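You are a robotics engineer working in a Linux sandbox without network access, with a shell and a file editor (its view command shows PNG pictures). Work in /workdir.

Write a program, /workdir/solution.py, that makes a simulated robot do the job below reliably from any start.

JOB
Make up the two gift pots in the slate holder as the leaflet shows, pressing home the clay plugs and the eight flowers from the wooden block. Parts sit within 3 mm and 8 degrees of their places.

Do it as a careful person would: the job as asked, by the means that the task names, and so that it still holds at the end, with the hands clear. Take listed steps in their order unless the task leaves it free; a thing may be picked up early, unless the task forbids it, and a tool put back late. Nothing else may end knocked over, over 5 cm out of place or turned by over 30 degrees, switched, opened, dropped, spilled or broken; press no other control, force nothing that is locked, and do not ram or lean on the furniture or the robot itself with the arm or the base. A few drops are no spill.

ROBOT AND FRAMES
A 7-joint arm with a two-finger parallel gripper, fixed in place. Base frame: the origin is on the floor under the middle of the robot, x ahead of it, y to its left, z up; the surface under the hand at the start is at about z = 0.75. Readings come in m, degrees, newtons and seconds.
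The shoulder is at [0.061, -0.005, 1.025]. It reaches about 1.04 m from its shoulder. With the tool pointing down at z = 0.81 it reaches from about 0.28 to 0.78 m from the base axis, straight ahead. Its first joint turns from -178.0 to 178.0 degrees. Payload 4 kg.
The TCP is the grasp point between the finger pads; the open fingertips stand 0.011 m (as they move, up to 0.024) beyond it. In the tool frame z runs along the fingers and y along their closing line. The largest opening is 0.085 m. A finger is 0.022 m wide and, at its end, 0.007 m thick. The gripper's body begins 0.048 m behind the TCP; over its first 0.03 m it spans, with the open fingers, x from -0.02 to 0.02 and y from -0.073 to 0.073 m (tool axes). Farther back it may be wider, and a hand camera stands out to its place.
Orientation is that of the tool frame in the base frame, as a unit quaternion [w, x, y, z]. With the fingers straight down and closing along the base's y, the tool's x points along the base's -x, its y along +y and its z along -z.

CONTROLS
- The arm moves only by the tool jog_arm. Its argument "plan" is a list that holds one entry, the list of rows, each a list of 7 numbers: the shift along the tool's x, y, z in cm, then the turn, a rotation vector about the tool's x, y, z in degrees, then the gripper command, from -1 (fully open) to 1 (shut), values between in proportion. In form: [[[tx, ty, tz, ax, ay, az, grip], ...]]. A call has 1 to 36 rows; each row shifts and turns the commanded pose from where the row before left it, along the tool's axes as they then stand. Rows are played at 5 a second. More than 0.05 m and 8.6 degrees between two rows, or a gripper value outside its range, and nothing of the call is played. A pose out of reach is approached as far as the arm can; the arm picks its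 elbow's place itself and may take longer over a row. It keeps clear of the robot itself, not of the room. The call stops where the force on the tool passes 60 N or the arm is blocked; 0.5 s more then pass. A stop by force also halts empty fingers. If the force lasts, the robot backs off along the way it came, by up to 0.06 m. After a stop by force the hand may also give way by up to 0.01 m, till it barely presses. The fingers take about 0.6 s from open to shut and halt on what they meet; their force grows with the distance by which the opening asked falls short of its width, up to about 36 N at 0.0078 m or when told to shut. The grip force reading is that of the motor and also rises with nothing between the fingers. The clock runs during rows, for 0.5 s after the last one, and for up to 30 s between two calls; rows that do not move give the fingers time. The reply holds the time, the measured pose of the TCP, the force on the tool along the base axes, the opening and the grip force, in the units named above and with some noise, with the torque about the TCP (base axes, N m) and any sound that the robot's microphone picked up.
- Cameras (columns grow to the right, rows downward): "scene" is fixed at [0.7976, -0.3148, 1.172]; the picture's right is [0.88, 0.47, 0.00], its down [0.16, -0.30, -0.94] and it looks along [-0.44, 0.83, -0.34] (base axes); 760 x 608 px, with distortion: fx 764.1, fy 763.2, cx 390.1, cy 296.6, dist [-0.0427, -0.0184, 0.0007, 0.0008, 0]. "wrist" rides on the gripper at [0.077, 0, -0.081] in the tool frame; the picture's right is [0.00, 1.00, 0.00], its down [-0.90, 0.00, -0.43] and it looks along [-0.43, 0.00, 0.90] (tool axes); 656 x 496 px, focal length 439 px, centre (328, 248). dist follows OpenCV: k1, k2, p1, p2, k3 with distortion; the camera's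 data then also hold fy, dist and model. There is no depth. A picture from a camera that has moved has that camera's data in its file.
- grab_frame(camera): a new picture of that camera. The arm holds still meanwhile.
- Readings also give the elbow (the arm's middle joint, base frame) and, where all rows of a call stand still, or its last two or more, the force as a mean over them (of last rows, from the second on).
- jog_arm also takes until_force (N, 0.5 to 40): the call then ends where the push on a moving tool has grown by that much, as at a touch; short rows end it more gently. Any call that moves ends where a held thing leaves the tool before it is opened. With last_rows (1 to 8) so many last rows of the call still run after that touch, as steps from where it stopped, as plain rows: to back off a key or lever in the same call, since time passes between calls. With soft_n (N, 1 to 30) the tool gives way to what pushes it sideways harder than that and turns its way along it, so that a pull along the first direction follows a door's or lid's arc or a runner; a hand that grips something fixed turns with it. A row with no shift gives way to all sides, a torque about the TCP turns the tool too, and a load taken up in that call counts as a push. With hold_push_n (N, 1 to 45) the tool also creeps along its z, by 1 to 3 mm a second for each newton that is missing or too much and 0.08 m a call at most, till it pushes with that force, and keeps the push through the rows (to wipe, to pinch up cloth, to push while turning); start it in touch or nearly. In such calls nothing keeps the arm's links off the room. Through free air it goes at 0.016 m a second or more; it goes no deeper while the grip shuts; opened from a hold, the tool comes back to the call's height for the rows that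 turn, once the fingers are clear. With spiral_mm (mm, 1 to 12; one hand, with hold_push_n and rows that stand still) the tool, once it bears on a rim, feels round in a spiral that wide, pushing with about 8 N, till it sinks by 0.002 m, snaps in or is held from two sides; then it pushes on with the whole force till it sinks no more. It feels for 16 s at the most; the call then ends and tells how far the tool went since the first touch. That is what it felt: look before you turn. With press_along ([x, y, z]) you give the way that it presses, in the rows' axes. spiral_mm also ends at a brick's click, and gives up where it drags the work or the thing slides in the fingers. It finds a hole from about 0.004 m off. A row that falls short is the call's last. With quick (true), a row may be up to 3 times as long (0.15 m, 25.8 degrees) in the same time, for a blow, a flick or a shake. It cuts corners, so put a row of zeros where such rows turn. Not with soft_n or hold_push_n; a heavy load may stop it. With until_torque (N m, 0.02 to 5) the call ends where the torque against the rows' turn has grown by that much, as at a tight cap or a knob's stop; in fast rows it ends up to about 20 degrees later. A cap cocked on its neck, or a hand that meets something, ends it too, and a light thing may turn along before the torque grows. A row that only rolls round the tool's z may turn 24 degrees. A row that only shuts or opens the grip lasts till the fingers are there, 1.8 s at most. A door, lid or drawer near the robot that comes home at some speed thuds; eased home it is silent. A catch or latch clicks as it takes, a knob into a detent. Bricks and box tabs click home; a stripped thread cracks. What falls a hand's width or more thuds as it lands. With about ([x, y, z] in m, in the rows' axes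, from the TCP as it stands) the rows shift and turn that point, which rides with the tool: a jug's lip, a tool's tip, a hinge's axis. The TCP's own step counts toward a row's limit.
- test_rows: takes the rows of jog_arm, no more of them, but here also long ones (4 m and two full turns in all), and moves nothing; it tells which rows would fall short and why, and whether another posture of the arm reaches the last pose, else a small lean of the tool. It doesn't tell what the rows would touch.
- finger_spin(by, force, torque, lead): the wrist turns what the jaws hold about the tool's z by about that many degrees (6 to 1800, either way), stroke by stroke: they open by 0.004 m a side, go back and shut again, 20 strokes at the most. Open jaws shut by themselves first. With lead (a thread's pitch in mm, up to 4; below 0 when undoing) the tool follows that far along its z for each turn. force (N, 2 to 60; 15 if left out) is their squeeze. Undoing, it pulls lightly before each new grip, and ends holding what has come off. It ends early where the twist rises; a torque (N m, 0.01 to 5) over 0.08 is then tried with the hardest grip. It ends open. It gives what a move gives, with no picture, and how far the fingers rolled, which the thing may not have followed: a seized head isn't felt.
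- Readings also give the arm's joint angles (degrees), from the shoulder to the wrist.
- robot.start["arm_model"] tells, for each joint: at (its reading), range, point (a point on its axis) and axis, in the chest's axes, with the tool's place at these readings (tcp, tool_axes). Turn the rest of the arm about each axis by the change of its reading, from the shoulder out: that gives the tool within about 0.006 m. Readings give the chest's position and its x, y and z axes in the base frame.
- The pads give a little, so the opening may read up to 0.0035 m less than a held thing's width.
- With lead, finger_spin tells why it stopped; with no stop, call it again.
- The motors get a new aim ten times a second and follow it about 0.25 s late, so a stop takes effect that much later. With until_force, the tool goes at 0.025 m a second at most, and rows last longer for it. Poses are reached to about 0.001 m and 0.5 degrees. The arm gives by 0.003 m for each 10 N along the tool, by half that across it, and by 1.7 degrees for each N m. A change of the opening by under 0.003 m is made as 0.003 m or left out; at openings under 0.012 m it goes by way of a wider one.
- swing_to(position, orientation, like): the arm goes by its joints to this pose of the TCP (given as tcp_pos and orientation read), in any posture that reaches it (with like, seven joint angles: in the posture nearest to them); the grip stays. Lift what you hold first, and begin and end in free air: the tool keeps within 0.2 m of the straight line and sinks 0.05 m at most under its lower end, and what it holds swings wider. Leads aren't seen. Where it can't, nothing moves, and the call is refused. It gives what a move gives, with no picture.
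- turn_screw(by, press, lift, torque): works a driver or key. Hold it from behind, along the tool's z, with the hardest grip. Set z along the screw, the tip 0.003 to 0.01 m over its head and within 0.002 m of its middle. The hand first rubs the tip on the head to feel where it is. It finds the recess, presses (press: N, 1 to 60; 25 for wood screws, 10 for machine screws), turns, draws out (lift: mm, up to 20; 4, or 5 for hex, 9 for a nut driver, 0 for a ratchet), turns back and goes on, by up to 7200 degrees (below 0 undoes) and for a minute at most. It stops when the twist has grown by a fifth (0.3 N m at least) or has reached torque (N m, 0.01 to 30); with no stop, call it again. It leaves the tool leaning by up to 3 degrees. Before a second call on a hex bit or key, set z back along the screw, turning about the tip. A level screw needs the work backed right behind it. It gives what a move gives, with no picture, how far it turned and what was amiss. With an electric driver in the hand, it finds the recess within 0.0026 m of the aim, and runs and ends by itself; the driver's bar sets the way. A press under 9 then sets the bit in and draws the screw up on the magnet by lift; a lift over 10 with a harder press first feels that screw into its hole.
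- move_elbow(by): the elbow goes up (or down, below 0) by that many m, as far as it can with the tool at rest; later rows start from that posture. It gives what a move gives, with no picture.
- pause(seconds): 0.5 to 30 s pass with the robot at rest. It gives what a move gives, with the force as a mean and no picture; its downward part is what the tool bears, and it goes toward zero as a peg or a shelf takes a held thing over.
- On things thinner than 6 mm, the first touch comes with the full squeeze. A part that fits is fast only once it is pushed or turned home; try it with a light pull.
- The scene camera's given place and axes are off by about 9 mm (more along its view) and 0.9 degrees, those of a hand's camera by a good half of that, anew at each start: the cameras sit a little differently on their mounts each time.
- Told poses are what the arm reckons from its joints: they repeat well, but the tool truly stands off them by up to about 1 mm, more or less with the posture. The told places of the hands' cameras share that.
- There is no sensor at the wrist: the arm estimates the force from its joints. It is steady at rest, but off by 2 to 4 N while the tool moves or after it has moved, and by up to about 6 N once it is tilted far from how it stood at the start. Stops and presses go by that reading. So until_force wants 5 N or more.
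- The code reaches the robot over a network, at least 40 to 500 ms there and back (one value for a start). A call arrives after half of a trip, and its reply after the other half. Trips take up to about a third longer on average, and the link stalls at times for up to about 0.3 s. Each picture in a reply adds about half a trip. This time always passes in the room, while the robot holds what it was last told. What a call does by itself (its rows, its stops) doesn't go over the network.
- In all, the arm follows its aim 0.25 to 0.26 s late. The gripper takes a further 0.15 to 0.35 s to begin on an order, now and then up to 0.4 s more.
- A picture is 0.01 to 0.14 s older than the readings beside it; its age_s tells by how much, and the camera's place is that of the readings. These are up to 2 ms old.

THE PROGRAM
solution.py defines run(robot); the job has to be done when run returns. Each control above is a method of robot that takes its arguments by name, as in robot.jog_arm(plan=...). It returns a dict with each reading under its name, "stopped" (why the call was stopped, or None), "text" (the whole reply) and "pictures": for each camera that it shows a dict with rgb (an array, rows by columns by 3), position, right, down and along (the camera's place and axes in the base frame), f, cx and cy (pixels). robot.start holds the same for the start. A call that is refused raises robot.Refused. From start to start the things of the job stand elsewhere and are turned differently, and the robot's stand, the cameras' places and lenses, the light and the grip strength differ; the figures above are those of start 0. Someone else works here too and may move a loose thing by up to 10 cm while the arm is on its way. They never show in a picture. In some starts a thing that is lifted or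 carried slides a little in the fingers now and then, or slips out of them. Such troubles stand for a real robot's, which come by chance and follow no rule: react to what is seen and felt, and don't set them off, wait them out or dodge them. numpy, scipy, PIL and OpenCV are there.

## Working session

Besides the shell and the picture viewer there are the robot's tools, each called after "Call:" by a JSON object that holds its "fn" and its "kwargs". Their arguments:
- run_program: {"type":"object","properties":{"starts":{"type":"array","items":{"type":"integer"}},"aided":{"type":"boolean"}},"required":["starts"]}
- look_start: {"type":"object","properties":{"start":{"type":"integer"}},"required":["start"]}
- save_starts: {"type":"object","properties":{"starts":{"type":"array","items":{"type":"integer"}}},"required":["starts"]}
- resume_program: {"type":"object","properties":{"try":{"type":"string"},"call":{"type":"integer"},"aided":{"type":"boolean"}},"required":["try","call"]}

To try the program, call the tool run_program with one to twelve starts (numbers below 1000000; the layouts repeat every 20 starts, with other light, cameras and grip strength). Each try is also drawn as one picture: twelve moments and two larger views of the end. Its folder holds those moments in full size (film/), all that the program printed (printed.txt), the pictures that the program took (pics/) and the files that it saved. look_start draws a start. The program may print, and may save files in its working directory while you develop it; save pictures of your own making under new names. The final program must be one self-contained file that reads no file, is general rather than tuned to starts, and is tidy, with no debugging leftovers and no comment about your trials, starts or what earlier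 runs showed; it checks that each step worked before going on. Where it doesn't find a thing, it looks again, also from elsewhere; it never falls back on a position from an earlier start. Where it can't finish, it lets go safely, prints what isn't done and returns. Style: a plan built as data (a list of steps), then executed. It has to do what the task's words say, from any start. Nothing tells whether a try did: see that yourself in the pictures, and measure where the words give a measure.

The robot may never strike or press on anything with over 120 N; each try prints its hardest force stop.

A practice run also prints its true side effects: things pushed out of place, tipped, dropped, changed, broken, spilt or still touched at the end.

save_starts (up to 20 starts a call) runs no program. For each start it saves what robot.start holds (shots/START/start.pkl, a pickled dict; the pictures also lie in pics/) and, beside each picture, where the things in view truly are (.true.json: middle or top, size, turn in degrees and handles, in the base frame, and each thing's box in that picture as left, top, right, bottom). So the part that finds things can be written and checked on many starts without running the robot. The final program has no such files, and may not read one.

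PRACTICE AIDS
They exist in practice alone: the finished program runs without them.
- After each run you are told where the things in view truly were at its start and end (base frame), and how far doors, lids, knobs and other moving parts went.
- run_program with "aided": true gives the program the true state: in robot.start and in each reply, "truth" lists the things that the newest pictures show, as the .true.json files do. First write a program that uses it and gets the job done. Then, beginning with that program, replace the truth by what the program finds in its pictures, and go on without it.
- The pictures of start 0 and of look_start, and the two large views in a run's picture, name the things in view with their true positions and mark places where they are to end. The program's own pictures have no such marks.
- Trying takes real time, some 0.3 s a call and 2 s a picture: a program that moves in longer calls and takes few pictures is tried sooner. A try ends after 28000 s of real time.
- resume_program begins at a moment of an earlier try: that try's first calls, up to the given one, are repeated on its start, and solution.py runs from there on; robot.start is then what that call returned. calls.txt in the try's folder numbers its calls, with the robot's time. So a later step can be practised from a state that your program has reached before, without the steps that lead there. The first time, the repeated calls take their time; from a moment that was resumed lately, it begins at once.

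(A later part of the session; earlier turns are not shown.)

View /workdir/v/a.png

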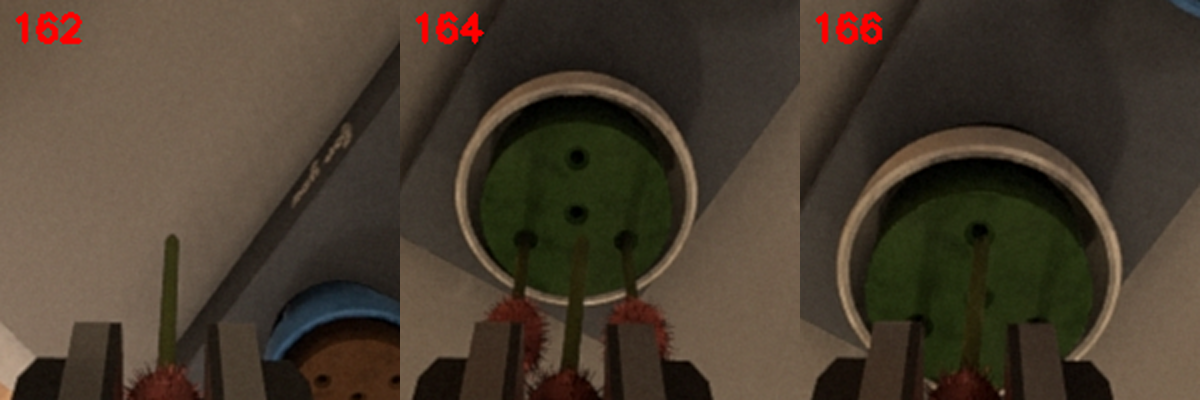

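```bash
cd /workdir && wc -l src/*.py && cat src/a_geometry.py src/c_arm.py
```

```text
  266 src/a_geometry.py
  174 src/b_vision.py
  147 src/c_arm.py
  192 src/d_bench.py
  557 src/e_job.py
   50 src/z_debug.py
 1386 total
"""Make up the two gift pots: pots into the holder, plugs into the pots, flowers into the plugs.

Everything is found with the wrist camera, by fitting the edges of simple models to its pictures.
A pose is a 4 x 4 matrix in the base frame; a part's frame has its origin under its foot, z up its axis.
"""
import copy
from contextlib import suppress
from dataclasses import dataclass

import cv2
import numpy as np
from scipy.spatial.distance import cdist
from scipy.spatial.transform import Rotation


class Setback(Exception):
    """A step did not go as it should; it may be tried again."""


# ---------------------------------------------------------------- geometry

UP = np.array([0.0, 0.0, 1.0])
inverse = np.linalg.inv
norm = np.linalg.norm


def pose(position=(0, 0, 0), rotation=np.eye(3)):
    T = np.eye(4)
    T[:3, :3], T[:3, 3] = rotation, position
    return T


def turn(axis, degrees):
    """Rotation about a vector, or about the axis 'x', 'y' or 'z'."""
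    axis = np.eye(3)["xyz".index(axis)] if isinstance(axis, str) else unit(axis)
    return Rotation.from_rotvec(axis * degrees, degrees=True).as_matrix()


def turned(T, pivot, rotation):
    return pose(pivot, rotation) @ pose(-pivot) @ T


def raised(T, height):
    return pose(height * UP) @ T


def at_height(T, z):
    return raised(T, z - T[2, 3])


def apply(T, points):
    return np.asarray(points) @ T[:3, :3].T + T[:3, 3]


def unit(v):
    return v / (norm(v, axis=-1, keepdims=True) + 1e-12)


def wrap(degrees, period=360):
    return (degrees + period / 2) % period - period / 2


def bearing(v):
    return np.degrees(np.arctan2(v[1], v[0]))


def angle(a, b):
    return np.degrees(np.arccos(np.clip(unit(a) @ unit(b), -1, 1)))


def yaw_of(T):
    return bearing(T[:3, 0])


def tilt_of(T):
    return angle(T[:3, 2], UP)


def aligning(a, b):
    """The least rotation that brings direction a to direction b."""
    return turn(np.cross(a, b), angle(a, b))


def grid(*axes):
    return np.stack(np.meshgrid(*axes, indexing="ij"), axis=-1).reshape(-1, len(axes)).astype(float)


def span(half, step):
    n = int(round(half / step))
    return np.arange(-n, n + 1) * step


def disc(radius, step):
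    points = grid(span(radius, step), span(radius, step), [0])
    return points[norm(points, axis=1) <= 1.01 * radius]


# ---------------------------------------------------------------- shapes
# edges(eye) lists the edge points in sight from eye, each as a position and a tangent.

def circle(centre, radius, n):
    a = np.linspace(0, 2 * np.pi, n, endpoint=False)
    ring = np.c_[np.cos(a), np.sin(a), 0 * a]
    return np.c_[np.add(centre, radius * ring), np.cross(UP, ring)]


def line(a, b, n):
    a, b = np.array(a, float), np.array(b, float)
    return np.c_[a + np.outer((np.arange(n) + 0.5) / n, b - a), np.tile(unit(b - a), (n, 1))]


class Lathe:
    """A round body given by its profile (radius, height), with marks on its top."""

    def __init__(self, profile, rings, sides, marks=()):
        self.profile, self.rings, self.sides, self.marks = np.array(profile), rings, sides, list(marks)
        self.radius, self.height = self.profile.max(axis=0)
        self.body = np.vstack([circle([0, 0, z], r, 16)[:, :3] for r, z in self.profile])
        self.hulls = [self.body]
        solid = np.zeros((700, 400), np.uint8)
        cv2.fillPoly(solid, [np.round(self.profile * 1e4 + [0, 50]).astype(np.int32)], 1)
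        self.solid = cv2.erode(solid, np.ones((7, 7))) > 0

    def outline(self, eye):
        parts = [circle([0, 0, self.profile[i, 1]], self.profile[i, 0], n) for i, n in self.rings]
        for i, n in self.sides:
            (r0, z0), (r1, z1) = self.profile[i:i + 2]
            grazing = (r0 + (r1 - r0) / (z1 - z0) * (eye[2] - z0)) / (norm(eye[:2]) + 1e-9)
            for side in (1, -1) if abs(grazing) < 1 else ():
                a = np.arctan2(eye[1], eye[0]) + side * np.arccos(grazing)
                c, s = np.cos(a), np.sin(a)
                parts.append(line([r0 * c, r0 * s, z0], [r1 * c, r1 * s, z1], n))
        E = np.vstack(parts)
        rays = E[:, None, :3] + unit(eye - E[:, :3])[:, None] * np.arange(0.001, 0.07, 0.002)[:, None]
        r = np.clip(np.hypot(rays[..., 0], rays[..., 1]) * 1e4, 0, 399).astype(int)
        z = np.clip(rays[..., 2] * 1e4 + 50, 0, 699).astype(int)
        return E[~self.solid[z, r].any(axis=1)]

    def edges(self, eye):
        return np.vstack([self.outline(eye)] + (self.marks if eye[2] > self.height + 0.02 else []))

    def resting(self, tilt):
        """Its pose when it rests at this tilt with its middle over the origin."""
        R = turn("y", tilt)
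        return pose([-R[0, 2] * self.height / 2, 0, -(self.profile @ [-abs(R[2, 0]), R[2, 2]]).min()], R)


class Slab:
    """A box, with marks on or over its top."""

    def __init__(self, length, width, height, marks=()):
        self.size, self.height, self.marks = np.array([length, width, height]), height, list(marks)
        self.body = grid(np.linspace(-0.5, 0.5, 18), np.linspace(-0.5, 0.5, 12), [1]) * self.size

    def edges(self, eye):
        x, y, h = self.size * [0.5, 0.5, 1]
        corners = np.array([[-x, -y, h], [x, -y, h], [x, y, h], [-x, y, h]])
        parts = list(self.marks)
        for a, b in zip(corners, np.roll(corners, -1, axis=0)):
            n = int(30 * norm(b - a) / (x + y))
            parts.append(line(a, b, n))
            if np.cross(b - a, UP) @ (eye - a) > 0:
                parts.append(line(a - h * UP, b - h * UP, n // 2))
        return np.vstack(parts)

    outline = edges


class Sprig:
    """A thin stem with a round head; head is the height of the head's middle."""

    def __init__(self, height, head, radius):
        self.height, self.head, self.radius = height, head, radius
        ball = unit(grid(*[(-1, 0, 1)] * 3)) * [radius, radius, height - head]
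        self.body = np.vstack([ball + head * UP, line([0, 0, 0], head * UP, 8)[:, :3]])
        self.hulls = [1.35 * ball + head * UP, grid((-0.0022, 0.0022), (-0.0022, 0.0022), (0, head))]

    def edges(self, eye):
        side, neck = unit(np.cross(UP, eye)), 2 * self.head - self.height
        stem = [line(s * side + 0.002 * UP, s * side + (neck - 0.002) * UP, 24) for s in (0.00125, -0.00125)]
        across = np.array([side, unit(np.cross(eye - self.head * UP, side)), [0, 0, 0]])
        across *= [self.radius, self.radius, self.height - self.head]
        ring = circle([0, 0, 0], 1, 20)
        return np.vstack(stem + [np.c_[ring[:, :3] @ across + self.head * UP, unit(ring[:, 3:] @ across)]])

    outline = edges

    def resting(self, tilt):
        """Its pose when it lies with its head over the origin."""
        R = turn("y", tilt)
        return pose([-R[0, 2] * self.head, 0, 0.001], R)


class Pads:
    """The finger pads of the open gripper, in the tool frame."""

    height = 0

    def edges(self, eye):
        x, w, tip, root = 0.011, 0.04255, 0.0114, -0.0262
        parts = []
        for s in (1, -1):
            parts += [line([x, s * (w + t), tip - 0.004], [x, s * (w + t), root + 0.001], 24) for t in (0.00133, 0.0064)]
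            parts += [line([x, s * (w + 0.0023), root], [x, s * (w + 0.0054), root], 8),
                      line([x - 0.003, s * w, tip], [0.004 - x, s * w, tip], 16),
                      line([-x, s * w, tip - 0.005], [-x, s * w, root + 0.002], 24)]
        return np.vstack(parts)


def middle(shape, T):
    """The middle of a shape at pose T; of a flower, the middle of its head."""
    return apply(T, [0, 0, shape.head if isinstance(shape, Sprig) else shape.height / 2])


# ---------------------------------------------------------------- the parts

TABLE_TOP, BOARD_TOP = 0.75, 0.759
SOCKETS = {"left": np.array([-0.052, 0, 0.01]), "right": np.array([0.052, 0, 0.01])}  # their floors, in the holder
HOLES = {name: turn("z", a) @ [r, 0, 0.0567] for name, r, a in (
    ("front", 0.015, -90), ("back right", 0.015, 30), ("back left", 0.015, 150), ("middle", 0, 0))}  # in a plug
RACK = grid((-0.03, 0.03), (-0.075, -0.025, 0.025, 0.075), [0.005])  # where the stems end in the block
PLUG_SEAT = 0.0055  # from a pot's foot to the foot of its plug
PLANTED_DEPTH = 0.0145

PADS = Pads()
BOARD = Slab(0.7, 0.34, 0.009)
POT = Lathe([(0, 0), (0.0182, 0), (0.0275, 0.0395), (0.031, 0.0395), (0.0317, 0.0537), (0.0291, 0.0537),
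             (0.0255, 0.0395), (0.0165, 0.003), (0, 0.003)],
            rings=[(1, 30), (3, 40), (4, 48), (5, 48)], sides=[(1, 8), (3, 3)])
PLUG = Lathe([(0, 0), (0.015, 0), (0.0244, 0.033), (0.0244, 0.0567), (0, 0.0567)],
             rings=[(1, 24), (3, 60)], sides=[(1, 7), (2, 5)],
             marks=[circle(hole, r, 12) for hole in HOLES.values() for r in (0.0032, 0.0019)])
POTTED = Lathe([(0, 0.034), (0.031, 0.034), (0.0317, 0.0482), (0.0291, 0.0482), (0.0255, 0.035), (0.0244, 0.035),
                (0.0244, 0.0567), (0, 0.0567)],
               rings=[(2, 48), (3, 48), (6, 60)], sides=[], marks=PLUG.marks)  # a plug with the rim of its pot


def holder_shape(filled=()):
    """The holder: an empty socket shows its edge, a filled one the rim of its pot."""
    return Slab(0.21, 0.084, 0.03, [circle(floor + POT.height * UP, POT.radius, 36) if side in filled else
                                    circle(floor + 0.0188 * UP, 0.024, 36) for side, floor in SOCKETS.items()])


@dataclass(eq=False)
class Part:
    name: str
    shape: object
    colour: tuple  # against the grey board, as logarithms: brightness, red to green, blue to green; leeway of brightness
    width: float = 0  # the opening of the jaws that hold it
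    waist: float = 0  # the height at which it is held
    lies_at: float = 0  # its tilt when it lies on its side


HOLDER = Part("slate holder", holder_shape(), (-0.55, -0.08, 0.08, 0.5))
BLOCK = Part("flower block", Slab(0.104, 0.2, 0.025, [circle(p + 0.02 * UP, 0.0022, 10) for p in RACK]),
             (-0.33, 0.27, -0.4, 0.9))
WHITE_POT = Part("white pot", POT, (-0.1, -0.01, -0.04, 1.3), 0.063, 0.0466, 72)
BLUE_POT = Part("blue pot", POT, (-1.3, -0.69, 0.61, 1.6), 0.063, 0.0466, 72)
GREEN_PLUG = Part("green plug", PLUG, (-0.87, -0.39, -0.63, 1.2), 0.049, 0.05, 74)
BROWN_PLUG = Part("brown plug", PLUG, (-0.8, 0.32, -0.38, 0.9), 0.049, 0.05, 74)
BUNNY_TAIL = Part("bunny tail", Sprig(0.073, 0.0615, 0.007), (-0.68, 0.57, -0.06, 1.2), 0.0133, 0.0615, 85)
STATICE = Part("statice sprig", Sprig(0.068, 0.06, 0.008), (-0.63, 0.35, 0.69, 1.2), 0.0152, 0.06, 84)
STRAW_FLOWER = Part("straw flower", Sprig(0.101, 0.09, 0.011), (-0.29, 0.2, -1.03, 1.2), 0.0203, 0.09, 84)
COTTON_BOLL = Part("cotton boll", Sprig(0.102, 0.091, 0.011), (0.3, 0.0, -0.06, 0.7), 0.0203, 0.091, 84)
STEM_COLOUR = (-0.7, -0.12, -0.45, 0.7)
FLOWERS = {BUNNY_TAIL: 3, STATICE: 3, STRAW_FLOWER: 1, COTTON_BOLL: 1}  # how many of each there are


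# ---------------------------------------------------------------- the arm

SHOULDER = np.array([0.06, 0.0, 1.025])
UPPER_ARM, FOREARM, HAND_LENGTH = 0.4208, 0.3143, 0.3095
OPEN = 0.085
HAND_BOXES = [grid(*sides) for sides in (
    [(-0.02, 0.02), (-0.073, 0.073), (-0.1, -0.048)], [(-0.058, 0.04), (-0.04, 0.04), (-0.3, -0.08)],
    [(0.04, 0.1), (-0.025, 0.025), (-0.13, -0.077)], [(0.03, 0.082), (-0.048, 0.048), (-0.17, -0.133)])]


def fingertip(width):
    """How far the fingers reach beyond the TCP at this opening."""
    return np.sqrt(0.057 ** 2 - (width / 2 - 0.0062) ** 2) - 0.0325


def finger_boxes(width):
    w, tip = width / 2, fingertip(width)
    links = [(0.0115, (w, w + 0.008), (tip - 0.039, tip)), (0.009, (w, w + 0.015), (tip - 0.04, tip - 0.017)),
             (0.016, (w + 0.002, w + 0.022), (-0.055, tip - 0.038)), (0.014, (w, w + 0.036), (-0.06, tip - 0.046))]
    return [grid((-x, x), np.multiply(y, side), z) for x, y, z in links for side in (1, -1)]


def hand_down(heading, tilt=0):
    """Fingers down, the camera looking toward heading; with a tilt it looks more steeply down."""
    return turn("z", heading) @ np.diag([-1.0, 1.0, -1.0]) @ turn("y", tilt)


def holding(point, rotation, width, depth):
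    """The tool pose that has this point between the pads, that deep behind the fingertips."""
    return pose(point - rotation[:, 2] * (fingertip(width) - depth), rotation)


def backed(T, distance):
    return T @ pose([0, 0, -distance])


def azimuth(T):
    return bearing(T[:3, 3] - SHOULDER)


def roll_of(T):
    """About the angle of the last joint at this tool pose."""
    return wrap(bearing(T[:3, 1]) + 90 - azimuth(T))


def within_reach(T):
    wrist = apply(T, [0, 0, -HAND_LENGTH]) - SHOULDER
    d = norm(wrist)
    if not (0.28 < d < 0.722 and norm(wrist[:2]) > 0.15 and abs(roll_of(T)) < 145):
        return False
    bend = np.degrees(np.arccos((d ** 2 + FOREARM ** 2 - UPPER_ARM ** 2) / (2 * d * FOREARM)))
    return angle(turn(np.cross(UP, wrist), bend) @ wrist, T[:3, 2]) < 110


def clearance(T, width, obstacles):
    """The least distance between the hand at pose T and the obstacle points."""
    q = apply(inverse(T), obstacles[norm(obstacles[:, :2] - T[:2, 3], axis=1) < 0.25])
    boxes = finger_boxes(width) + HAND_BOXES
    gaps = [norm(q - np.clip(q, box.min(axis=0), box.max(axis=0)), axis=1).min(initial=1) for box in boxes]
    return min(*gaps, apply(T, np.vstack(boxes[2:]))[:, 2].min() - BOARD_TOP)


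class Arm:
    """Moves the tool between poses, works the fingers and takes pictures."""

    def __init__(self, robot):
        self.robot, self.grip, self.mount, self.snaps = robot, -1.0, TOLD_MOUNT, 0
        self.read(robot.start)

    def read(self, reply):
        w, x, y, z = reply["orientation"]
        self.at = pose(reply["tcp_pos"], Rotation.from_quat([x, y, z, w]).as_matrix())
        self.reply, self.width = reply, reply["gripper_width"]
        self.push = reply.get("mean force", reply["wrist_force"])[2]
        self.snaps += "snap" in reply["text"] or "click" in reply["text"]
        debug_reply(self)  #DBG

    def rows(self, start, goal, step):
        """Rows along the straight line, turning the way that the last joint allows."""
        shift = goal[:3, 3] - start[:3, 3]
        swing = roll_of(goal) - roll_of(start) + wrap(azimuth(goal) - azimuth(start))
        lean = Rotation.from_matrix((turn("z", swing) @ start[:3, :3]).T @ goal[:3, :3]).as_rotvec(degrees=True)
        n = int(np.ceil(max(1, norm(shift) / step - 1e-6, (abs(swing) + norm(lean)) / 8)))
        path = [pose(start[:3, 3] + s * shift, turn("z", s * swing) @ start[:3, :3] @ turn(lean, s * norm(lean)))
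                for s in np.linspace(0, 1, n + 1)]
        steps = [inverse(a) @ b for a, b in zip(path, path[1:])]
        return [np.r_[S[:3, 3] * 100, Rotation.from_matrix(S[:3, :3]).as_rotvec(degrees=True), self.grip].tolist()
                for S in steps]

    def move(self, *goals, step=0.035, **options):
        """Go through the goals. False if the arm was stopped on the way."""
        rows = [row for a, b in zip((self.at,) + goals, goals) for row in self.rows(a, b, step)]
        rows += [] if options else [[0] * 6 + [self.grip]] * 2
        for i in range(0, len(rows), 36):
            self.read(self.robot.jog_arm(plan=[rows[i:i + 36]], **options))
            if self.reply["stopped"]:
                return False
        return True

    def feel_toward(self, goal, force, step=0.004):
        """Go gently toward the goal, stopping at a touch. Gives the distance that is left."""
        self.move(goal, step=step, until_force=force)
        return norm(self.at[:3, 3] - goal[:3, 3])

    def open_to(self, *widths):
        rows = [[0] * 6 + [float(np.clip(1 - 2 * width / OPEN, -1, 1))] for width in widths]
        self.grip = rows[-1][6]
        self.read(self.robot.jog_arm(plan=[rows + rows[-1:] * 2]))

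    def squeeze(self, width, fully):
        """Close in short steps: a flower's head breaks if the fingers come fast or press with their whole force."""
        self.open_to(*(width + 0.0042 - 0.0032 * np.arange(4)), *[0] * fully)

    def picture(self):
        reply = self.robot.grab_frame(camera="wrist")
        debug_picture(self, reply)  #DBG
        return reply["pictures"]["wrist"]

    def look(self):
        view = View(self.picture(), self.mount)
        return view.without([apply(view.tool, box) for box in finger_boxes(self.width)])

    def calibrate(self):
        """Find the camera's true mount, turning the hand till the fingers stand out well."""
        picture = self.robot.start["pictures"]["wrist"]
        for _ in range(5):
            self.mount, score = true_mount(picture)
            debug("mount", score, self.mount[:3, 3] - TOLD_MOUNT[:3, 3])  #DBG
            if score > 0.6:
                return
            self.move(turned(self.at, self.at[:3, 3], turn("z", -np.sign(roll_of(self.at)) * 40)))
            picture = self.picture()
        raise Setback("the camera does not show the fingers")

    def raise_elbow(self, goal=None):
        """If the elbow stands out sideways, bring it up: with the tool at rest, or else by a swing to the goal."""
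        if abs(self.reply["joint angles"][2]) < 40:
            return
        if goal is not None:
            x, y, z, w = Rotation.from_matrix(goal[:3, :3]).as_quat().tolist()
            like = [float(azimuth(goal)), 15, 0, 60, 0, 90, 0]
            with suppress(self.robot.Refused):
                return self.read(self.robot.swing_to(position=goal[:3, 3].tolist(), orientation=[w, x, y, z], like=like))
        with suppress(self.robot.Refused):
            self.read(self.robot.move_elbow(by=0.2))
```

```bash
cd /workdir && sed -n 1,420p src/e_job.py
```

```text
# ---------------------------------------------------------------- the work

HEADINGS = range(0, 360, 15)
SAFE_GAP = 0.012  # the room that the hand likes to have round it
RELEASE = 0.012  # how far the fingers open to let go
CUP_TILTS = {tilt: tilt / 8 for tilt in (0, 12, 20, 28, 36)}  # of the hand on an upright pot or plug, with their costs
FLOWER_TILTS = {tilt: abs(tilt) / 4 for tilt in (0, 8, 15, -15, -25)}


def likest(options, T):
    """Of (tool pose, cost) pairs, the pose that is turned most like T."""
    return min((S for S, _ in options), key=lambda S: norm(S[:3, :3] - T[:3, :3]))


def placings(hold, foot, yaws):
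    """Tool poses that stand a part, held like this, upright on a point and turned to each yaw."""
    return [pose(foot, turn("z", yaw)) @ inverse(hold) for yaw in yaws]


class Worker:
    """Carries out the steps of the plan."""

    def __init__(self, robot):
        self.robot, self.arm, self.bench = robot, Arm(robot), Bench()
        self.held, self.hold = None, None  # the part in the fingers, and its pose in the tool frame

    # ---- getting about

    def cheapest(self, options, width, without=None, standoff=0.0, sequel=None):
        """Of (tool pose, cost) pairs the cheapest within reach, with its cost.

        Lack of room for the hand adds to the cost, and so does what sequel(pose) gives for the move that is to follow.
        """
        obstacles = self.bench.obstacles(without) if self.bench.poses else np.zeros((0, 3))
        priced = [(T, cost + abs(roll_of(T)) / 200 + abs(roll_of(T) - roll_of(self.arm.at)) / 200) for T, cost in options]
        choice, least = None, np.inf
        for T, cost in sorted(priced, key=lambda option: option[1]):
            if cost < least and within_reach(T) and within_reach(raised(T, standoff)):
                gap = np.clip(clearance(T, width, obstacles), 0, SAFE_GAP)
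                cost += 2.5 * (SAFE_GAP - gap) / (gap + 0.001)
                cost += sequel(T) if sequel and cost < least else 0
                choice, least = (T, cost) if cost < least else (choice, least)
        return choice, least

    def choose(self, options, width, without=None, standoff=0.0, sequel=None):
        choice, _ = self.cheapest(options, width, without, standoff, sequel)
        if choice is None:
            raise Setback("out of reach")
        debug("choose", choice[:3, 3], "roll", roll_of(choice), "lean", 180 - tilt_of(choice), "gap", clearance(choice, width, self.bench.obstacles(without)) if self.bench.poses else 1, "cost", _)  #DBG
        return choice

    def travel(self, goal):
        """Up, across and down, with the hand and its load clear of all that stands near the way."""
        arm = self.arm
        load = [apply(self.hold, self.held.shape.body)] if self.held else []
        points = np.vstack(finger_boxes(arm.width) + HAND_BOXES + load)
        hang = max(-(points @ T[2, :3]).min() for T in (arm.at, goal))
        z = self.bench.highest_between(arm.at[:3, 3], goal[:3, 3]) + hang + 0.02
        start, end = (at_height(T, max(z, T[2, 3])) for T in (arm.at, goal))
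        if not arm.move(start, start, end, end, end, goal):
            self.check_grip()
            raise Setback("the arm was stopped on its way")
        if norm(arm.at[:3, 3] - goal[:3, 3]) > 0.004:
            arm.move(goal)

    def vantage(self, eyes, target):
        """A tool pose that puts the camera at one of the eyes, the first preferred, with the target well in view."""
        options = []
        for rank, eye in enumerate(eyes):
            for heading in HEADINGS:
                R = hand_down(heading, 25)
                sight = (R @ TOLD_MOUNT[:3, :3]).T @ (target - eye)
                options.append((pose(eye - R @ TOLD_MOUNT[:3, 3], R), rank + 4 * max(0, sight[1] / sight[2] - 0.15)))
        return self.choose(options, OPEN)

    def above(self, spot, height):
        """A tool pose for looking down on a spot, from as nearly overhead as the arm can."""
        out = np.r_[spot[:2] - SHOULDER[:2], 0]
        eyes = [SHOULDER + unit(out) * r for r in np.linspace(norm(out), 0.5, 6)]
        return self.vantage([np.r_[eye[:2], BOARD_TOP + height] for eye in eyes], np.r_[spot[:2], BOARD_TOP])

    def look_from(self, tool):
        self.travel(tool)
        return self.look()

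    def look(self):
        """A picture in which the part in the fingers has been checked, and then blanked out."""
        view = self.arm.look()
        self.check_grip()
        if not self.held:
            return view
        if self.held in FLOWERS: debug_hold(self, self.hold)  #DBG
        if self.held not in FLOWERS:
            self.check_hold(view)
        return view.without([apply(view.tool @ self.hold, hull) for hull in self.held.shape.hulls])

    def seek(self, part):
        """Look for a part where it was last, then from places all over the board."""
        bench = self.bench
        last = [bench.poses[part][:3, 3]] if part in bench.poses else []
        lookouts = apply(bench.board, grid((-0.18, -0.36, 0.05, 0.27), (-0.06, 0.1), [0]))
        for spot in last + sorted(lookouts, key=lambda p: norm(p - last[0]) if last else 0):
            if bench.find(part, [self.look_from(self.above(spot, 0.48 if self.held else 0.4))]):
                return
        raise Setback(f"the {part.name} is not to be seen")

    def approach(self, part, options, width, standoff, without=None, sequel=None):
        """Look at a part from over the best of the tool poses that options() gives, following it if it has moved.

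        Gives that tool pose, brought up to date.
        """
        for _ in range(4):
            goal = self.choose(options(), width, without, standoff, sequel)
            if self.bench.confirm(part, self.look_from(raised(goal, standoff))):
                return likest(options(), goal)
            self.seek(HOLDER if part in self.bench.seated else part)
        raise Setback(f"the {part.name} does not stay in sight")

    # ---- the first look round

    def survey(self):
        """Find the board and all that stands on it. The scene camera points roughly at the work."""
        arm, bench = self.arm, self.bench
        scene = self.robot.start["pictures"]["scene"]
        eye, along = np.array(scene["position"]), np.array(scene["along"])
        ahead = bearing(eye + along * (0.9 - eye[2]) / along[2] - SHOULDER)
        arm.calibrate()
        arm.move(at_height(arm.at, 1.16))
        views = []
        for offset in (-25, 0, 25, 50, -50):
            tool = self.above(SHOULDER + turn("z", ahead + offset) @ [0.55, 0, 0], 0.55)
            if not views:
                arm.raise_elbow(tool)
            views.append(self.look_from(tool))
            if len(views) >= 3 and bench.find_board(views):
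                break
        else:
            raise Setback("the board is not to be seen")
        parts = (HOLDER, BLOCK, BLUE_POT, GREEN_PLUG, BROWN_PLUG, WHITE_POT)
        for part in [part for part in parts if not bench.find(part, views)]:
            self.seek(part)

    def true_up_camera(self):
        """A thing must seem to be in the same place with the hand turned either way: adjust the camera's mount so."""
        arm, bench = self.arm, self.bench
        part = min((HOLDER, BLOCK), key=lambda part: abs(norm((bench.poses[part][:3, 3] - SHOULDER)[:2]) - 0.45))
        out = (bench.poses[part][:3, 3] - SHOULDER) * [1, 1, 0]
        spot = np.r_[SHOULDER[:2] + unit(out[:2]) * np.clip(norm(out), 0.35, 0.64), 0.96]
        places, slopes = [], []
        for side in (90, -90):
            view = self.look_from(pose(spot, hand_down(bearing(out) + side)))
            if not bench.confirm(part, view):
                self.seek(part)
                raise Setback(f"the {part.name} has moved")
            places.append(middle(part.shape, bench.poses[part]))
            slopes.append(np.cross(view.tool[:3, :2].T, places[-1] - view.tool[:3, 3]).T[:2])
        error = np.r_[np.degrees(np.linalg.solve(slopes[0] - slopes[1], (places[1] - places[0])[:2])), 0]
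        debug("true up", error)  #DBG
        if norm(error) > 2:
            raise Setback(f"the {part.name} has moved")
        arm.mount = pose(rotation=turn(error, norm(error))) @ arm.mount

    def count_flowers(self):
        self.survey_rack()
        if any(self.bench.has_lost(flower) for flower in FLOWERS):
            raise Setback("not all flowers are to be seen")

    def survey_rack(self):
        for _ in range(3):
            view = self.look_from(self.above(self.bench.poses[BLOCK][:3, 3], 0.4))
            if self.bench.confirm(BLOCK, view):
                return self.bench.read_rack(view)
            self.seek(BLOCK)
        raise Setback("the flower block does not stay in sight")

    def face_holder(self):
        """The holder's front is the side with the lettering; left and right are as seen from there."""
        bench, seen = self.bench, []
        for sideways in (0, 0.1, -0.1):
            for _ in range(2):
                holder = bench.poses[HOLDER] = bench.poses[HOLDER] @ pose(rotation=turn("z", 180))
                eyes = apply(holder, [(sideways, -0.042 - slope * h, h) for slope in (0.48, 0.38) for h in (0.4, 0.32, 0.25)])
                view = self.look_from(self.vantage(eyes, holder[:3, 3]))
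                if not bench.confirm(HOLDER, view):
                    self.seek(HOLDER)
                    continue
                seen.append((bench.poses[HOLDER], lettering(view, bench.poses[HOLDER])))
                debug("lettering", seen[-1][1])  #DBG
                if seen[-1][1] > 0.25:
                    return
        raise Setback("the holder's lettering is not to be seen")

    # ---- taking and letting go

    def grasps(self, part, T):
        """Tool poses that take a part at pose T by its waist, with their costs."""
        waist, axis, options = apply(T, part.waist * UP), T[:3, 2], []
        depth = 0.009 if part in FLOWERS else 0.013 if part.shape is POT else 0.005
        if tilt_of(T) < 20:
            tilts = FLOWER_TILTS if part in FLOWERS else CUP_TILTS
            return [(holding(waist, hand_down(heading, tilt), part.width, depth), cost)
                    for heading in HEADINGS for tilt, cost in tilts.items()]
        for heading, tilt in grid(bearing(axis) + np.array([0, 180]), span(24 if part in FLOWERS else 48, 4)):
            if part in FLOWERS:
                grasp = holding(waist, hand_down(heading, tilt), part.width, depth)
                lowest = apply(grasp, np.vstack(finger_boxes(part.width)))[:, 2].min()
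                options.append((raised(grasp, max(0, waist[2] - part.shape.radius - lowest)), abs(tilt) / 4))
                continue
            grasp = holding(apply(T, 0.046 * UP), hand_down(heading, tilt), part.width, 0.012)
            stood = pose(BOARD_TOP * UP, aligning(axis, UP) @ T[:3, :3]) @ inverse(T) @ grasp
            if apply(stood, np.vstack(HAND_BOXES))[:, 2].min() > BOARD_TOP + 0.025:
                options.append((grasp, abs(tilt) / 30))
        return options

    def grips(self, part):
        return abs(self.arm.width - part.width) < 0.0035

    def close_on(self, part, T, grasp):
        """Go down to the grasp and shut the fingers on the part at pose T."""
        arm = self.arm
        arm.move(backed(grasp, 0.05))
        if arm.feel_toward(grasp, 8) > 0.005:
            raise Setback(f"something is in the way to the {part.name}")
        arm.squeeze(part.width, fully=part not in FLOWERS)
        if not self.grips(part):
            raise Setback(f"the fingers did not get the {part.name}")
        self.held, self.hold = part, inverse(arm.at) @ T
        self.hold[1, 3] -= apply(self.hold, part.waist * UP)[1]

    def pick(self, part, sequel):
        """Take a loose part, standing or lying, after a fresh look at it. sequel(hold) prices what is to follow."""
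        arm, bench, opening = self.arm, self.bench, min(part.width + 0.022, OPEN)
        arm.open_to(opening)
        grasp = self.approach(part, lambda: self.grasps(part, bench.poses[part]), opening, 0.07, part,
                              lambda grasp: sequel(inverse(grasp) @ bench.poses[part]))
        self.close_on(part, bench.poses[part], grasp)
        del bench.poses[part]
        arm.move(raised(arm.at, 0.02), step=0.01)

    def check_grip(self):
        """If the held part has gone, note where it may have landed."""
        part = self.held
        if part and not self.grips(part):
            self.bench.poses[part], self.held = pose([*self.arm.at[:2, 3], BOARD_TOP]), None
            raise Setback(f"the {part.name} slipped out of the fingers")

    def check_hold(self, view):
        """See whether a pot or plug has slid in the fingers."""
        shape, T = self.held.shape, view.tool @ self.hold
        slides = grid(span(0.006, 0.001), [0], span(0.012, 0.001)) @ view.tool[:3, :3].T
        slid, _ = best_near(shape, T, slides, span(12, 3), [view], 3, view.tool[:3, 1], coarse=True)
        (seen, score), = best([fit(shape, T, [view], LOOSE), fit(shape, slid, [view], LOOSE, (10, 6, 4, 3, 2))], 1)
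        debug_fit(self.bench, self.held, seen, score, view)  #DBG
        debug_hold(self, inverse(view.tool) @ seen)  #DBG
        if score > SURE and (norm(seen[:3, 3] - T[:3, 3]) > 0.0025 or angle(seen[:3, 2], T[:3, 2]) > 2):
            self.hold = inverse(view.tool) @ seen

    def let_go(self):
        """Open the fingers and lift them clear. Gives the pose at which the part was left."""
        arm, T = self.arm, self.arm.at @ self.hold
        arm.open_to(self.held.width + RELEASE)
        self.held = None
        arm.move(raised(arm.at, 0.07), step=0.02)
        return T

    def stand_aside(self):
        """Stand the held part on a free spot of the board."""
        arm, bench, part = self.arm, self.bench, self.held
        spots = apply(bench.board, grid(span(0.28, 0.04), span(0.12, 0.03), [BOARD.height]))
        room = cdist(spots[:, :2], np.vstack(bench.bodies())[:, :2]).min(axis=1)
        options = [(T, 4 * norm(spot - arm.at[:3, 3]) + 60 * max(0, 0.08 - gap) + 20 * max(0, norm((spot - SHOULDER)[:2]) - 0.62))
                   for spot, gap in zip(spots, room) if gap > 0.045 for T in placings(self.hold, spot, HEADINGS)]
        goal = self.choose(options, OPEN, standoff=0.08)
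        self.look_from(raised(goal, 0.08))
        foot = at_height(arm.at @ self.hold, BOARD_TOP)
        goal = turned(raised(arm.at, BOARD_TOP - (arm.at @ self.hold)[2, 3]), foot[:3, 3], aligning(foot[:3, 2], UP))
        arm.move(raised(goal, 0.065))
        arm.feel_toward(raised(goal, -0.004), 6)
        bench.poses[part] = self.let_go()

    def press(self, home, snaps, limit):
        """Push toward the tool pose home in small steps, till there is one more snap than these or the force is at its limit."""
        arm = self.arm
        for _ in range(20):
            if arm.snaps > snaps or arm.push > limit:
                return True
            if arm.at[2, 3] < home[2, 3] - 0.003:
                break
            arm.move(at_height(home, arm.at[2, 3] - 0.0015))
        return False

    def press_from_above(self, plug, top, limit, without):
        """Press with the shut fingers on the point that top() gives. True if what is there went home."""
        arm = self.arm

        def touches():
            return [(holding(top(), hand_down(heading, tilt), 0, 0), tilt / 4) for heading in HEADINGS for tilt in (0, 10, 20)]

        arm.open_to(0)
        goal, snaps = self.approach(plug, touches, 0, 0.06, without), arm.snaps
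        arm.move(raised(goal, 0.01))
        arm.feel_toward(raised(goal, -0.003), 6)
        home = self.press(raised(goal, -0.002), snaps, limit)
        arm.move(raised(goal, 0.06))
        return home

    # ---- pots and plugs

    def put_in(self, part, side):
        """Set a pot into a socket, or a plug into the pot there with one hole to the front."""
        arm, bench = self.arm, self.bench

        def seatings(hold):
            yaws = yaw_of(bench.poses[HOLDER]) + np.array((0, 120, 240) if part.shape is PLUG else HEADINGS)
            return [(T, 0) for T in placings(hold, bench.seat(part, side) + 0.004 * UP, yaws)]

        def can_be_seated(hold):
            return any(within_reach(T) and within_reach(raised(T, 0.09)) for T, _ in seatings(hold))

        for _ in range(4):
            if not self.held:
                self.pick(part, lambda hold: 0 if tilt_of(bench.poses[part]) > 20 or can_be_seated(hold) else 50)
            if tilt_of(arm.at @ self.hold) < 40 and can_be_seated(self.hold):
                break
            self.stand_aside()
        else:
            raise Setback(f"the {part.name} cannot be held so as to go in")
        goal = self.approach(HOLDER, lambda: seatings(self.hold), part.width + RELEASE, 0.08)
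        arm.move(raised(goal, 0.05))
        if arm.feel_toward(raised(goal, -0.008), 6) > 0.016:
            raise Setback(f"the {part.name} does not go in")
        arm.move(at_height(goal, arm.at[2, 3]))
        bench.poses[part] = pose(bench.seat(part, side), turn("z", yaw_of(self.let_go())))
        bench.seated[part] = side
        if not self.sits_right(part, self.look()):
            del bench.seated[part]
            raise Setback(f"the {part.name} does not sit right")

    def sits_right(self, part, view):
        bench = self.bench
        if not bench.confirm(part, view, 0.006):
            return False
        off = bench.poses[part][:3, 3] - bench.seat(part, bench.seated[part])
        skew = wrap(yaw_of(bench.poses[part]) - yaw_of(bench.poses[HOLDER]), 120) if part.shape is PLUG else 0
        debug("sits", part.name, off * 1000, skew)  #DBG
        return norm(off[:2]) < 0.003 and abs(off[2]) < 0.005 and abs(skew) < 4

    def press_plug(self, plug):
        if not self.press_from_above(plug, lambda: apply(self.bench.poses[plug], HOLES["middle"]), 32, plug):
            raise Setback(f"the {plug.name} did not go home")
        self.sits_right(plug, self.look())  #DBG

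    # ---- flowers

    def draw_flower(self, flower, sequel):
        """Draw a flower of this kind out of the block, holding it by its head."""
        arm, bench, opening = self.arm, self.bench, flower.width + 0.02
        hole = next(hole for hole in bench.rack if bench.rack[hole] is flower)
        arm.open_to(opening)
        grasp = self.approach(BLOCK, lambda: self.grasps(flower, bench.in_rack(hole)), opening, 0.09, hole,
                              lambda grasp: sequel(inverse(grasp) @ bench.in_rack(hole)))
        del bench.rack[hole]
        self.close_on(flower, bench.in_rack(hole), grasp)
        arm.move(raised(arm.at, 0.028), step=0.007)
        self.look()  #DBG

    def fetch(self, flower, sequel):
        """Take a flower of this kind: one that has fallen, or else one from the block."""
        bench = self.bench
        if bench.has_lost(flower):
            self.survey_rack()
        if bench.has_lost(flower):
            self.seek(flower)
            self.pick(flower, lambda hold: 0)
        else:
            bench.poses.pop(flower, None)
            self.draw_flower(flower, sequel)

    def swivel_stem(self, sequel):
        """Swivel a flower that was picked up lying between the fingers, by bearing its stem's end against the board's edge."""
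        arm, bench, flower, hold = self.arm, self.bench, self.held, self.hold
        bend = np.degrees(np.arctan2(-hold[0, 2], -hold[2, 2]))
        holds = {tilt: turned(hold, apply(hold, flower.waist * UP), turn("y", -bend - tilt)) for tilt in FLOWER_TILTS}
        tilt = min(holds, key=lambda tilt: FLOWER_TILTS[tilt] + sequel(holds[tilt]))

        def starts():
            ways = [(spot, hand_down(bearing(out * bend), slant * np.sign(bend) - bend), slant)
                    for spot, out in bench.board_edges() for slant in (25, 32, 39, 46)]
            return [(pose(spot + 0.0035 * UP - R @ hold[:3, 3], R), slant / 10) for spot, R, slant in ways]

        def arc(start):
            axis, slant = start[:3, 1], bend + np.degrees(np.arcsin(start[2, 0]))
            tip, head = apply(start @ hold, [0 * UP, flower.waist * UP])
            return [turned(turned(start, head, turn(axis, s * (bend + tilt))), tip, turn(axis, -s * slant))
                    for s in np.linspace(0, 1, 7)]

        def price(start):
            return 5 * norm(start[:3, 3] - arm.at[:3, 3]) + self.cheapest([(arc(start)[-1], 0)], flower.width)[1]

        chosen = self.choose(starts(), flower.width, None, 0.05, price)
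        bench.refit_board(self.look_from(self.above(chosen[:3, 3], 0.3)))
        start = min((T for T, _ in starts()), key=lambda T: norm(T - chosen))
        off_edge = pose(0.01 * np.sign(bend) * np.cross(start[:3, 1], UP)) @ start
        debug("swivel", bend, tilt, start[:3, 3], off_edge[:3, 3], arc(start)[-1][:3, 3], 180 - tilt_of(start))  #DBG
        self.travel(raised(off_edge, 0.02))
        self.hold = holds[tilt]
        arm.move(off_edge, *arc(start), step=0.004)
        arm.move(raised(arm.at, 0.02))

    def sight_stem(self, near):
        """Hold the flower before the bare board, near this tool pose, and see where its stem ends."""
        bench, flower = self.bench, self.held
        near = pose([*near[:2, 3], 1.0], aligning(near[:3, 2], -UP) @ near[:3, :3])
        things = np.vstack(bench.bodies())
        options = []
        for shift in disc(0.15, 0.025):
            T = pose(shift) @ near
            eye, tip = (T @ self.arm.mount)[:3, 3], (T @ self.hold)[:3, 3]
```

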